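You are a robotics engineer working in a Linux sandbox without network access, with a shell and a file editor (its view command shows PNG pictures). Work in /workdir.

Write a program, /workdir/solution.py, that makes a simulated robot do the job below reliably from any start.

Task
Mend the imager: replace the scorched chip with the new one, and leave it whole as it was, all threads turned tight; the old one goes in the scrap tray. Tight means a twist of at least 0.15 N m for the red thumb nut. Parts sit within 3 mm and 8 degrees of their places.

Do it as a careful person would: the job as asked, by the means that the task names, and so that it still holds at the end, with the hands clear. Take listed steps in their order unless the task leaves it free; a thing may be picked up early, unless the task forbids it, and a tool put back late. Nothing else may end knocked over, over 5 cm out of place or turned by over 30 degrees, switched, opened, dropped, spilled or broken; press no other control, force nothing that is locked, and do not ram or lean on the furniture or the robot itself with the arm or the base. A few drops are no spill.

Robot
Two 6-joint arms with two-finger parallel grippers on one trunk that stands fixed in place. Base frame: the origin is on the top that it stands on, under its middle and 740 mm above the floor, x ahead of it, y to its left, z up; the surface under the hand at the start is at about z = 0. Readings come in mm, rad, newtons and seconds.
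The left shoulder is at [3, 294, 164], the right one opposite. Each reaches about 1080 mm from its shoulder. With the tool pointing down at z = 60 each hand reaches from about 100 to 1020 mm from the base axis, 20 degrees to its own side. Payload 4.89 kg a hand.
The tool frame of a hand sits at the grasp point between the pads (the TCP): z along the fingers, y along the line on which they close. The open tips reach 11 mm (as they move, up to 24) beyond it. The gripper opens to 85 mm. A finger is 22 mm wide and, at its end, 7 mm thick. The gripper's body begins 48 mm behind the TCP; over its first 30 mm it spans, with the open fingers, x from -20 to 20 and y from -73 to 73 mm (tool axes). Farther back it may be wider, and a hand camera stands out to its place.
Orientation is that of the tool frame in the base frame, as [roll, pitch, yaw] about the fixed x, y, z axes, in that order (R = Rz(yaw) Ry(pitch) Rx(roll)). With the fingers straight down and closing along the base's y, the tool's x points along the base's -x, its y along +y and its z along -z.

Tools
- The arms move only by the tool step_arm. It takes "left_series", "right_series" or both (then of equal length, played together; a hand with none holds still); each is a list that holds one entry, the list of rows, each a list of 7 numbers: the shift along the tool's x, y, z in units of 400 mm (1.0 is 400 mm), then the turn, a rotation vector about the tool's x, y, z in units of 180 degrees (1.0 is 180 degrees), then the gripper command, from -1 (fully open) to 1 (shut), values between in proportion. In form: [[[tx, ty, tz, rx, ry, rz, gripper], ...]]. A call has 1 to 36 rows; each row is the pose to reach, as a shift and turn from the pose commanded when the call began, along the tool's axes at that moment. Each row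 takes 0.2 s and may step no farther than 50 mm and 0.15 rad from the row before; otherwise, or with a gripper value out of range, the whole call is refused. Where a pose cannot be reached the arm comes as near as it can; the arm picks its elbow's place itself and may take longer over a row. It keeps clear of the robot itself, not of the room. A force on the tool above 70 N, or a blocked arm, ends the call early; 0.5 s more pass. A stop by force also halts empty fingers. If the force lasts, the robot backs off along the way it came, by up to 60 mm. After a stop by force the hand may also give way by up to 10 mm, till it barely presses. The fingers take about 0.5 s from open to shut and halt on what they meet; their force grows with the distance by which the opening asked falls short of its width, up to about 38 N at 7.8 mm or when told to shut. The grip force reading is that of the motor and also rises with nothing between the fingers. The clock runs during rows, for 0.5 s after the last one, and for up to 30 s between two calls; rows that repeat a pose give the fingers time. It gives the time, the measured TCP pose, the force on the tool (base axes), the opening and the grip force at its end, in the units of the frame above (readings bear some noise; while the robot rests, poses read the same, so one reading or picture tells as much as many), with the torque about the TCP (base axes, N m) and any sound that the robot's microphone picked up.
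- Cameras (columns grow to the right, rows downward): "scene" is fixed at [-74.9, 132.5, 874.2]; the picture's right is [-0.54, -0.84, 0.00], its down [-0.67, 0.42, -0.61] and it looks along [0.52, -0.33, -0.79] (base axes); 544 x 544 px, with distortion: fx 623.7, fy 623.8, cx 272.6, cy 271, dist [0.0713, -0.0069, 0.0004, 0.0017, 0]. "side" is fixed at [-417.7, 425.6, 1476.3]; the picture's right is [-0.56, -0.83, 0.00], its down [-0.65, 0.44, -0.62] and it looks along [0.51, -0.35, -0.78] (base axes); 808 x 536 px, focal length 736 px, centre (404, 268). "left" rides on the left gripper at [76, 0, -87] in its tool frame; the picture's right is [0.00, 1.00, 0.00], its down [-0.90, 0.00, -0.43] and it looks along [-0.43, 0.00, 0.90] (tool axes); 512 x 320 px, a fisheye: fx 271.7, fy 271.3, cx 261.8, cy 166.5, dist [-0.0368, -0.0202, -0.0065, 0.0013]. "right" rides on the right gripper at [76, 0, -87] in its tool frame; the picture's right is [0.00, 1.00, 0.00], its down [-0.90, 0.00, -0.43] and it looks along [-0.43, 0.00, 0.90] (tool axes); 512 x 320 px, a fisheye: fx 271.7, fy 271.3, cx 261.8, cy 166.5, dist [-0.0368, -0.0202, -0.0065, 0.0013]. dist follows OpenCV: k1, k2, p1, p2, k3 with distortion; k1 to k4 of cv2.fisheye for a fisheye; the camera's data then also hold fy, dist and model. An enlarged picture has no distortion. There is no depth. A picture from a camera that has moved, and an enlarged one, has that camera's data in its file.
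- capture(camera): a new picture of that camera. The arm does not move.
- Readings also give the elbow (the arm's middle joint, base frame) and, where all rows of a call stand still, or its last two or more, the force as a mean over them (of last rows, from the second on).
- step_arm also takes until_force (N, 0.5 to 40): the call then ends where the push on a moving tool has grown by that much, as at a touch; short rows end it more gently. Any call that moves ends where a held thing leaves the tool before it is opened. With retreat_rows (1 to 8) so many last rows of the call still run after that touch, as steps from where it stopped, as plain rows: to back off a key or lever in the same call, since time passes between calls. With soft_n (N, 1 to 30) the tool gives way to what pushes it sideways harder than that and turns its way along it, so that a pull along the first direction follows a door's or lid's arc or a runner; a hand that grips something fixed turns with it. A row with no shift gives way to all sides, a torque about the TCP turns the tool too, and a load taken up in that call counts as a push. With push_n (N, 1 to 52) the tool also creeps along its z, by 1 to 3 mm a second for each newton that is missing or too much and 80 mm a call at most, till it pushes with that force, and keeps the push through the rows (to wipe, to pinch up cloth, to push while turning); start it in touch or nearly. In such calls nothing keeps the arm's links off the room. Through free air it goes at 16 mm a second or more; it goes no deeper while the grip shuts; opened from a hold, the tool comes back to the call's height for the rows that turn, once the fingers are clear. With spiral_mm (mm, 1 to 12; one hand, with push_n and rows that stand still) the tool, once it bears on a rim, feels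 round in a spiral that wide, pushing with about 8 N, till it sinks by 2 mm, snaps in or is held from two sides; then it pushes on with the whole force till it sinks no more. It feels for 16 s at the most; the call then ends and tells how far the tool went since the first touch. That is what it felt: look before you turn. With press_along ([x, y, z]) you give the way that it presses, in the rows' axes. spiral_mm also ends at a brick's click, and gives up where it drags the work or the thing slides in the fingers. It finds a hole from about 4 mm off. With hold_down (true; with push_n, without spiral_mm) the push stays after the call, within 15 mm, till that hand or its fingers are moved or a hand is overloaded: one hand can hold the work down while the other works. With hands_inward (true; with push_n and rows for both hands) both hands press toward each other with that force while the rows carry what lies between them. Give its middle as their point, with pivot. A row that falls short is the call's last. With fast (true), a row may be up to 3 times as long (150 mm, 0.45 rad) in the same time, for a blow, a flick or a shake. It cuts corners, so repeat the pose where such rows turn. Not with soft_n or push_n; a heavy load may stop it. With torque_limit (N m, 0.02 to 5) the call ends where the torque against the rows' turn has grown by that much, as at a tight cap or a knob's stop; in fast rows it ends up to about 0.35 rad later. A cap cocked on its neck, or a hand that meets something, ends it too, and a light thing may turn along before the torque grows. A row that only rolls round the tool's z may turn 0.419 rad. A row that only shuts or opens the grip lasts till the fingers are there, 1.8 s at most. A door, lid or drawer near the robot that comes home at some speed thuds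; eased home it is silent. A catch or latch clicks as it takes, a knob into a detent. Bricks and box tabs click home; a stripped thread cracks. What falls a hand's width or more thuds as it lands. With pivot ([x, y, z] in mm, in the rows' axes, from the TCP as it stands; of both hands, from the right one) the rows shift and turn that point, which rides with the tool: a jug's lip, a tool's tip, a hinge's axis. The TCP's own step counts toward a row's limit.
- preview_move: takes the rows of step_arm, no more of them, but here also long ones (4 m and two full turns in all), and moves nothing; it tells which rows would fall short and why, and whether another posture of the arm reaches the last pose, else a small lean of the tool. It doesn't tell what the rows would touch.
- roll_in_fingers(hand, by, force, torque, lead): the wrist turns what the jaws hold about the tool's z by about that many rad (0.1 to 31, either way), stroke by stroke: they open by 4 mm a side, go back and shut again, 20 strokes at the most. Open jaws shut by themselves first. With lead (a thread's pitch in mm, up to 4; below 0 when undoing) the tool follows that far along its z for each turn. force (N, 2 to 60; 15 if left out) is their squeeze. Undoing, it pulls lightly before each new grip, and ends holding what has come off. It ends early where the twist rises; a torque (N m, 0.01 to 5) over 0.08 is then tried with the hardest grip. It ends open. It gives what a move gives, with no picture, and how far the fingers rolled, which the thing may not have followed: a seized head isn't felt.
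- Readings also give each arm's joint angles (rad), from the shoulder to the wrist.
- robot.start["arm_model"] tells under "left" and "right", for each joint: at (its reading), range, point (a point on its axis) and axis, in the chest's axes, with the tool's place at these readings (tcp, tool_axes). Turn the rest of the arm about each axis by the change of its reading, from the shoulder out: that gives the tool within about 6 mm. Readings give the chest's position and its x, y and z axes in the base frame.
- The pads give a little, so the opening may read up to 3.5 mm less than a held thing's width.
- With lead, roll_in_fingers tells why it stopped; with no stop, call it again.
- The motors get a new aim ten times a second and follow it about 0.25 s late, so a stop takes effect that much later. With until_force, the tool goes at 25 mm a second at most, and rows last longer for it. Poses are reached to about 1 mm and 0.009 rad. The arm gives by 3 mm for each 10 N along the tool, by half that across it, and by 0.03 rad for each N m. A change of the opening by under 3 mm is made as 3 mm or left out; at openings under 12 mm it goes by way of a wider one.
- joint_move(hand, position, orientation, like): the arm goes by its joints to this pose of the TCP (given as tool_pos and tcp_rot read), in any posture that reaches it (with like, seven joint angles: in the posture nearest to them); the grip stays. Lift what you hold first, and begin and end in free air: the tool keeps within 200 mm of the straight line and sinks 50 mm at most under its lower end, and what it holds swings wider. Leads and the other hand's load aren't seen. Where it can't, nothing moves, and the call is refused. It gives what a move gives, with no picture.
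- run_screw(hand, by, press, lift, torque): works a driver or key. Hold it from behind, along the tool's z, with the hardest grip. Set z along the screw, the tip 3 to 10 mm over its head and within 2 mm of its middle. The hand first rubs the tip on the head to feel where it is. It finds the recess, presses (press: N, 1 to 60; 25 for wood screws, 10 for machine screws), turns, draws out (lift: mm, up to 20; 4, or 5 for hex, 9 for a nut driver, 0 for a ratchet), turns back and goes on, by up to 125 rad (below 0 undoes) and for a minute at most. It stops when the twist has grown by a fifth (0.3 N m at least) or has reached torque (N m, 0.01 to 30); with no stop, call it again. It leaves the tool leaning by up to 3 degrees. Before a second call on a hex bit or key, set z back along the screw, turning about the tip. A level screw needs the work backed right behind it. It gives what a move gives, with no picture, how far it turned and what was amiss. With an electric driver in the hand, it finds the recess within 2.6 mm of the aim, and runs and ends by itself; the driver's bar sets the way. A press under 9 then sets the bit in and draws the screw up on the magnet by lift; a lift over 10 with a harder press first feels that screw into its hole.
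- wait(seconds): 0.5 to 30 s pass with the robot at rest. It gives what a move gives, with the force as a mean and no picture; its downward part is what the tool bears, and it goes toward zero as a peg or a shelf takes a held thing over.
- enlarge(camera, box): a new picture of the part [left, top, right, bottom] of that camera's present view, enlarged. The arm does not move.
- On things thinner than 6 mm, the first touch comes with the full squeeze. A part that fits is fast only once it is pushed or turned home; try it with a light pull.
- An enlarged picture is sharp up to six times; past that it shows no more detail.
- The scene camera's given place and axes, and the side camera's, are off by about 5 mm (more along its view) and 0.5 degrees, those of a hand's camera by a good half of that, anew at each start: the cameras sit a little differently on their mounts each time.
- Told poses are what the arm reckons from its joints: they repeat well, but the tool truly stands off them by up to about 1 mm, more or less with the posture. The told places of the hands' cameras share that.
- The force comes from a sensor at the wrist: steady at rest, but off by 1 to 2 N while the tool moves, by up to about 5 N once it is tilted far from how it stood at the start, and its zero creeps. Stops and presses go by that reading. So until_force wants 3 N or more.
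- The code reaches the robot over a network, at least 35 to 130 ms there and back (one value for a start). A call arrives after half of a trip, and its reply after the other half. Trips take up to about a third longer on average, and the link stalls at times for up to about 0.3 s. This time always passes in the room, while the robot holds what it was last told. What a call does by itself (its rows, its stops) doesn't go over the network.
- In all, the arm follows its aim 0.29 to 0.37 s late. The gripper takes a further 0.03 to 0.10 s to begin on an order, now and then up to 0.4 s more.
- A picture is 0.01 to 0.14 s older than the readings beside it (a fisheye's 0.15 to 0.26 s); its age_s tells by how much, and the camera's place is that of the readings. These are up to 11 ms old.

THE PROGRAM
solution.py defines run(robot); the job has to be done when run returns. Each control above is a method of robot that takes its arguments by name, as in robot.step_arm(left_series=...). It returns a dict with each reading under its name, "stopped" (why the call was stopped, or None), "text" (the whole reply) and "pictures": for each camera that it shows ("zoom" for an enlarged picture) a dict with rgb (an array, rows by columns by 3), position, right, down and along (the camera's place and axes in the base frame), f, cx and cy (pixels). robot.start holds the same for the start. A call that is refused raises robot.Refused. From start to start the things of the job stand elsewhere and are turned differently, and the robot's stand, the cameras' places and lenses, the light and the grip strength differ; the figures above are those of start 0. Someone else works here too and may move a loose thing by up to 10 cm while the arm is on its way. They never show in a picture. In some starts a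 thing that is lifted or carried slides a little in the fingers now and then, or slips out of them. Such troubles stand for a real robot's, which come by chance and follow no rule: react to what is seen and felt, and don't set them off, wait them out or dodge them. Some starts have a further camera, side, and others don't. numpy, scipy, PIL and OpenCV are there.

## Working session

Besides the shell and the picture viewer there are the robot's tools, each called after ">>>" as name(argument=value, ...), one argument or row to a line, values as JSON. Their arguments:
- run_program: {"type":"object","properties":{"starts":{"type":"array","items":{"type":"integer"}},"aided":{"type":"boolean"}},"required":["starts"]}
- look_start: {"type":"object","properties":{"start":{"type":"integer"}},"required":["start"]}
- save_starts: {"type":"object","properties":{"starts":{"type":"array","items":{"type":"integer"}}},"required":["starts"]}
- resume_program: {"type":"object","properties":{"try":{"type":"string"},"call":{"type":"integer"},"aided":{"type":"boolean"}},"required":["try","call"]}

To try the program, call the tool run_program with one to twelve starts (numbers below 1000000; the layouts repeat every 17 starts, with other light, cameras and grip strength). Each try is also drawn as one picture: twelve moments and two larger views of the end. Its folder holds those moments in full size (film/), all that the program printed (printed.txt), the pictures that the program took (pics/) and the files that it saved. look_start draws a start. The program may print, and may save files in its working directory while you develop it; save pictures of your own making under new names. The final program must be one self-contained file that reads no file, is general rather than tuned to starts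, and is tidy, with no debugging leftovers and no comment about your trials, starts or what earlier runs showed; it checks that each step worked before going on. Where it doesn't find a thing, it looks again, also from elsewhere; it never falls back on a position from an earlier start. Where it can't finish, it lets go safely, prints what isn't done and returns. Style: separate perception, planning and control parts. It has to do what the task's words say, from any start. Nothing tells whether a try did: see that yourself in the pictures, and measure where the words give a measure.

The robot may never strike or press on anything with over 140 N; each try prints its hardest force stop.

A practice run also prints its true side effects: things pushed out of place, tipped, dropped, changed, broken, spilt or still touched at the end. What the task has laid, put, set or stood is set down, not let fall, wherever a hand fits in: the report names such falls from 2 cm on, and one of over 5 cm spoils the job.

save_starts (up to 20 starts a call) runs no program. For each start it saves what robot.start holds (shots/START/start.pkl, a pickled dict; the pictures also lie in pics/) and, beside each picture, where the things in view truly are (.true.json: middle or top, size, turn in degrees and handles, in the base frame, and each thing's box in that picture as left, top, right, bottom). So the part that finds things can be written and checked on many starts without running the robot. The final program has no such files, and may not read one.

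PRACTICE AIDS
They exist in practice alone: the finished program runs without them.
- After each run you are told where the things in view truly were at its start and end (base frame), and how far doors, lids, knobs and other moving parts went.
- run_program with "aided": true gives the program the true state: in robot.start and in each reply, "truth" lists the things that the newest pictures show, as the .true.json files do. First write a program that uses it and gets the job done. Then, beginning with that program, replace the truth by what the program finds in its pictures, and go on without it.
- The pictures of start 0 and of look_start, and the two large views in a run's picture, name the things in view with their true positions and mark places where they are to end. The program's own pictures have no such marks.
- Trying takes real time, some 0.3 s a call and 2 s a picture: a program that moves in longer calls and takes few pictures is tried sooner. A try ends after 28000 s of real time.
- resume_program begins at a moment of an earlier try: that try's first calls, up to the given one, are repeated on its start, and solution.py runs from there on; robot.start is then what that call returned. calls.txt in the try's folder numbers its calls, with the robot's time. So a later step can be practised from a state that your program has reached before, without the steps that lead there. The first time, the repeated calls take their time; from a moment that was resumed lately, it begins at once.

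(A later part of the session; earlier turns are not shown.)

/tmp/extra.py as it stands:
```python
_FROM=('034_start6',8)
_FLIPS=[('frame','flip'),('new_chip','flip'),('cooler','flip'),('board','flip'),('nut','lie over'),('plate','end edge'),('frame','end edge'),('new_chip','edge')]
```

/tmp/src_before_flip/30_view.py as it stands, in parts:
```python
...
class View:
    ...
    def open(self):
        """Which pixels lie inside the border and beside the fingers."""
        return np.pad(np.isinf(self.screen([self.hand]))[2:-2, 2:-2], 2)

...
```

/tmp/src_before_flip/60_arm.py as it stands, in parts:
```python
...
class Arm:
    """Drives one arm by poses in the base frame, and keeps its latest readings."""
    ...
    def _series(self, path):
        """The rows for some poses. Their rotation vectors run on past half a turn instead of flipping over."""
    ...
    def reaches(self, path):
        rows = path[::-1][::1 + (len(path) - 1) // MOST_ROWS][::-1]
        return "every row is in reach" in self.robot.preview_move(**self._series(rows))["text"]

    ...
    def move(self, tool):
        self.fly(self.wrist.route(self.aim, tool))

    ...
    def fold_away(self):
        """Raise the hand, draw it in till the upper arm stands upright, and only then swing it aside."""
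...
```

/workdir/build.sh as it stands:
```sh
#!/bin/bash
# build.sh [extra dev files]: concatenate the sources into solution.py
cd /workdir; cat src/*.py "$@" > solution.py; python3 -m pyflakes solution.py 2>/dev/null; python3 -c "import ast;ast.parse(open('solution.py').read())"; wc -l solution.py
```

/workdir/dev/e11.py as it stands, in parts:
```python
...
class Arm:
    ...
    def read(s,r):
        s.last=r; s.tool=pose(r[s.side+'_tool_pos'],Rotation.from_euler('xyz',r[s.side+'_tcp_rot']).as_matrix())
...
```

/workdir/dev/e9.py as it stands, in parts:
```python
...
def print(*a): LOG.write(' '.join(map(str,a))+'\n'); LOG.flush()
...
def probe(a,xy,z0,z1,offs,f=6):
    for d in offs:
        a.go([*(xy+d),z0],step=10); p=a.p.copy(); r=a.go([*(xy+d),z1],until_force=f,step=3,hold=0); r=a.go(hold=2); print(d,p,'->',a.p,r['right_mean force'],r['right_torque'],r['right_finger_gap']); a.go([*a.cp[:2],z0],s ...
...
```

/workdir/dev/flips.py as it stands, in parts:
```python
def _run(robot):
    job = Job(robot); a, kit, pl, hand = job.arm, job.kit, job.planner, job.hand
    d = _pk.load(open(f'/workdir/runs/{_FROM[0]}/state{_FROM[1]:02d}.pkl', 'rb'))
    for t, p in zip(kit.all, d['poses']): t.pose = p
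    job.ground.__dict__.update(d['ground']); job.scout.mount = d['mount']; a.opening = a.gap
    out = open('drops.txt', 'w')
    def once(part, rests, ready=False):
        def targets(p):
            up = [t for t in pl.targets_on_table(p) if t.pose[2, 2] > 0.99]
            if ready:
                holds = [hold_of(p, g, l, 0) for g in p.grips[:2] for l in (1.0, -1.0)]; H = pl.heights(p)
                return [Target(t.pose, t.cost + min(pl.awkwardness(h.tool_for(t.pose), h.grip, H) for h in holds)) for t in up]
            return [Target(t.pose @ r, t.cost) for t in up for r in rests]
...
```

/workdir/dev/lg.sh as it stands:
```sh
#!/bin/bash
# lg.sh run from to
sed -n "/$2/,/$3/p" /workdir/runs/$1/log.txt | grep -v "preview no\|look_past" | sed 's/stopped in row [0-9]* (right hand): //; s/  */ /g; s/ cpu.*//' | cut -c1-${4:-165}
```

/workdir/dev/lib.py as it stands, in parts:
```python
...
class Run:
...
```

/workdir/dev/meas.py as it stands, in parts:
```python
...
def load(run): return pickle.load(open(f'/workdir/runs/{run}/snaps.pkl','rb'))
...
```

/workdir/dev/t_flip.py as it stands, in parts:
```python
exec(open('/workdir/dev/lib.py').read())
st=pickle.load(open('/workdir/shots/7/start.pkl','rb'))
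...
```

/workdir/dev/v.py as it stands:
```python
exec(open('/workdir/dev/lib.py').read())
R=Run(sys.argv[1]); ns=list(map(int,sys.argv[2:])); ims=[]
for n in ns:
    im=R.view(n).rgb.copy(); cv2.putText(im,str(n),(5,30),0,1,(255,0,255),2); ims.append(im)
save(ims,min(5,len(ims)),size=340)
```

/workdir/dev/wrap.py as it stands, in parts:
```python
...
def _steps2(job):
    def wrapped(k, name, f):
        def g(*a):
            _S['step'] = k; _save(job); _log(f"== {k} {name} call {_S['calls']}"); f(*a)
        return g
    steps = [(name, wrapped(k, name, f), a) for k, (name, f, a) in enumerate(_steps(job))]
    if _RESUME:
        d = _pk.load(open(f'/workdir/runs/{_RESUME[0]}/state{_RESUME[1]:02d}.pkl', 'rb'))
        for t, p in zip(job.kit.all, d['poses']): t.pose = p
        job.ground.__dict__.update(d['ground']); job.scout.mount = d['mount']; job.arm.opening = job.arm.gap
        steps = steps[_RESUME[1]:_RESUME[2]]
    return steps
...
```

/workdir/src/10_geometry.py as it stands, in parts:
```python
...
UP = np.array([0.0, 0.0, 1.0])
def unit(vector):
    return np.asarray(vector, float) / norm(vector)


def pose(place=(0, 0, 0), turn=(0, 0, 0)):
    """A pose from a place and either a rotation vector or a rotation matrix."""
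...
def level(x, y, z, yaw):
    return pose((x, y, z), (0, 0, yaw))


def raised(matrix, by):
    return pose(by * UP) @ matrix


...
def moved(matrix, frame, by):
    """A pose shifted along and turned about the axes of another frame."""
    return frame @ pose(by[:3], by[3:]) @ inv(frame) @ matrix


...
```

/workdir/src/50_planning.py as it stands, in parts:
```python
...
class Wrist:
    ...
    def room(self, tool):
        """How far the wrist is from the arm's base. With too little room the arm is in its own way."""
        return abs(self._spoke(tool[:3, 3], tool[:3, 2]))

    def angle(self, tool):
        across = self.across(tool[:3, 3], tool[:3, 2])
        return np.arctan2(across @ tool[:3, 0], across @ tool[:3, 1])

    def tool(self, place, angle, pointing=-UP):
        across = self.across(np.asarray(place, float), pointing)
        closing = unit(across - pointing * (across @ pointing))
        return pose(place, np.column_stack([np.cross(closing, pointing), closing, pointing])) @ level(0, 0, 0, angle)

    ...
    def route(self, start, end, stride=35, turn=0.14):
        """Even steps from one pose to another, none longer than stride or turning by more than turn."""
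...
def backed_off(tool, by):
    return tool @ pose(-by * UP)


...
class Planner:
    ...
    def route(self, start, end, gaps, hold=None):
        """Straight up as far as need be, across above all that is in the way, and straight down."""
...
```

```bash
cd /workdir; sed -i 's/a.opening = a.gap/a.opening = min(a.gap, 85)/' dev/flips.py dev/drops.py; sed -i 's/job.arm.opening = job.arm.gap/job.arm.opening = min(job.arm.gap, 85)/' dev/wrap.py; ./build.sh dev/wrap.py dev/flips.py /tmp/extra.py
```

```text
1939 solution.py
```

>>> resume_program(
  try="034_start6",
  call=283,
  aided=true,
)

```text
start 6: the program ran to its end; ended at 1627 s after 4218 calls; force stops 0; side effects: none; picture: runs/037_start6/film.png
truly, at the start (base frame, mm): new chip middle [250.0, -391.0, 11.0], turned 85.0 degrees; chip driver board middle [242.0, -112.0, 76.0], turned -45.0 degrees; backing plate middle [242.0, -112.0, 76.0], turned -45.0 degrees; finned chip cooler middle [242.0, -112.0, 90.0], turned -45.0 degrees; red thumb nut middle [216.0, -86.0, 101.0], turned -45.0 degrees; red thumb nut middle [268.0, -138.0, 101.0], turned -45.0 degrees; scorched chip middle [242.0, -112.0, 57.0], turned -45.0 degrees; scrap tray top [449.0, -237.0, 4.0], turned -45.0 degrees; imager leaflet middle [478.0, 73.0, 133.0], turned -52.0 degrees; scrap tray middle [449.0, -237.0, 13.0], turned -45.0 degrees
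truly, at the end (base frame, mm): new chip middle [350.0, -184.0, 5.0], turned -45.0 degrees; contact frame middle [449.0, -391.0, 4.0], turned 135.0 degrees; chip driver board middle [352.0, -448.0, 7.0], turned -45.0 degrees; backing plate middle [338.0, -314.0, 4.0], turned -45.0 degrees; finned chip cooler middle [-61.0, -170.0, 10.0], turned -14.0 degrees; red thumb nut middle [318.0, -228.0, 16.0], turned -25.0 degrees; red thumb nut middle [122.0, -134.0, 16.0], turned 8.0 degrees; scorched chip middle [448.0, -247.0, 9.0], turned 15.0 degrees; scrap tray top [447.0, -247.0, 4.0], turned -45.0 degrees; imager leaflet middle [478.0, 73.0, 133.0], turned -52.0 degrees
tup: the arm could not reach a pose; trying again
setup: the arm could not reach a pose; trying again
setup: the arm could not reach a pose; trying again
setup: the arm could not reach a pose; trying again
setup: the arm could not reach a pose; trying again
setup: the arm could not reach a pose; trying again
setup: the arm could not reach a pose; trying again
setup: the arm could not reach a pose; trying again
setup: the arm could not reach a pose; trying again
setup: the arm could not reach a pose; trying again
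setup: the arm could not reach a pose; trying again
setup: the arm could not reach a pose; trying again
setup: the arm could not reach a pose; trying again
setup: the arm could not reach a pose; trying again
setup: the arm could not reach a pose; trying again
setup: the arm could not reach a pose; trying again
setup: the arm could not reach a pose; trying again
contact frame: the arm could not reach a pose; trying again
contact frame: the arm could not reach a pose; trying again
contact frame: the arm could not reach a pose; trying again
contact frame: the arm could not reach a pose; trying again
contact frame: the arm could not reach a pose; trying again
contact frame: the arm could not reach a pose; trying again
contact frame: the arm could not reach a pose; trying again
contact frame: the arm could not reach a pose; trying again
contact frame: the arm could not reach a pose; trying again
contact frame: the arm could not reach a pose; trying again
setup: the arm could not reach a pose; trying again
setup: the arm could not reach a pose; trying again
setup: the arm could not reach a pose; trying again
setup: the arm could not reach a pose; trying again
setup: the arm could not reach a pose; trying again
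setup: the arm could not reach a pose; trying again
setup: the arm could not reach a pose; trying again
setup: the arm could not reach a pose; trying again
setup: the arm could not reach a pose; trying again
new chip: the arm could not reach a pose; trying again
new chip: the arm could not reach a pose; trying again
new chip: the arm could not reach a pose; trying again
new chip: the arm could not reach a pose; trying again
new chip: the arm could not reach a pose; trying again
new chip: the arm could not reach a pose; trying again
new chip: the arm could not reach a pose; trying again
new chip: the arm could not reach a pose; trying again
new chip: the arm could not reach a pose; trying again
new chip: the arm could not reach a pose; trying again
```

```bash
cd /workdir; cat runs/037_start6/drops.txt
```

```text
0 frame flip w3 ok 99s tilts [180, 64, 0] ended [449.0, -391.0, 4.0]
1 new_chip flip w28 ok 18s tilts [1, 0] ended [350.0, -184.0, 5.0]
2 cooler flip w45 FAIL the cooler could not be brought to its place 124s tilts [180, 179, 180, 69, 70, 69, 70, 69] ended [-30.0, -178.0, 91.0]
3 board flip w67 FAIL the driver board could not be brought to its place 50s tilts [] ended []
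4 nut lie over w67 FAIL the thumb nut could not be brought to its place 49s tilts [] ended []
5 plate end edge w67 FAIL the backing plate could not be brought to its place 51s tilts [] ended []
6 frame end edge w67 FAIL the contact frame could not be brought to its place 50s tilts [] ended []
7 new_chip edge w67 FAIL the new chip could not be brought to its place 49s tilts [] ended []
```

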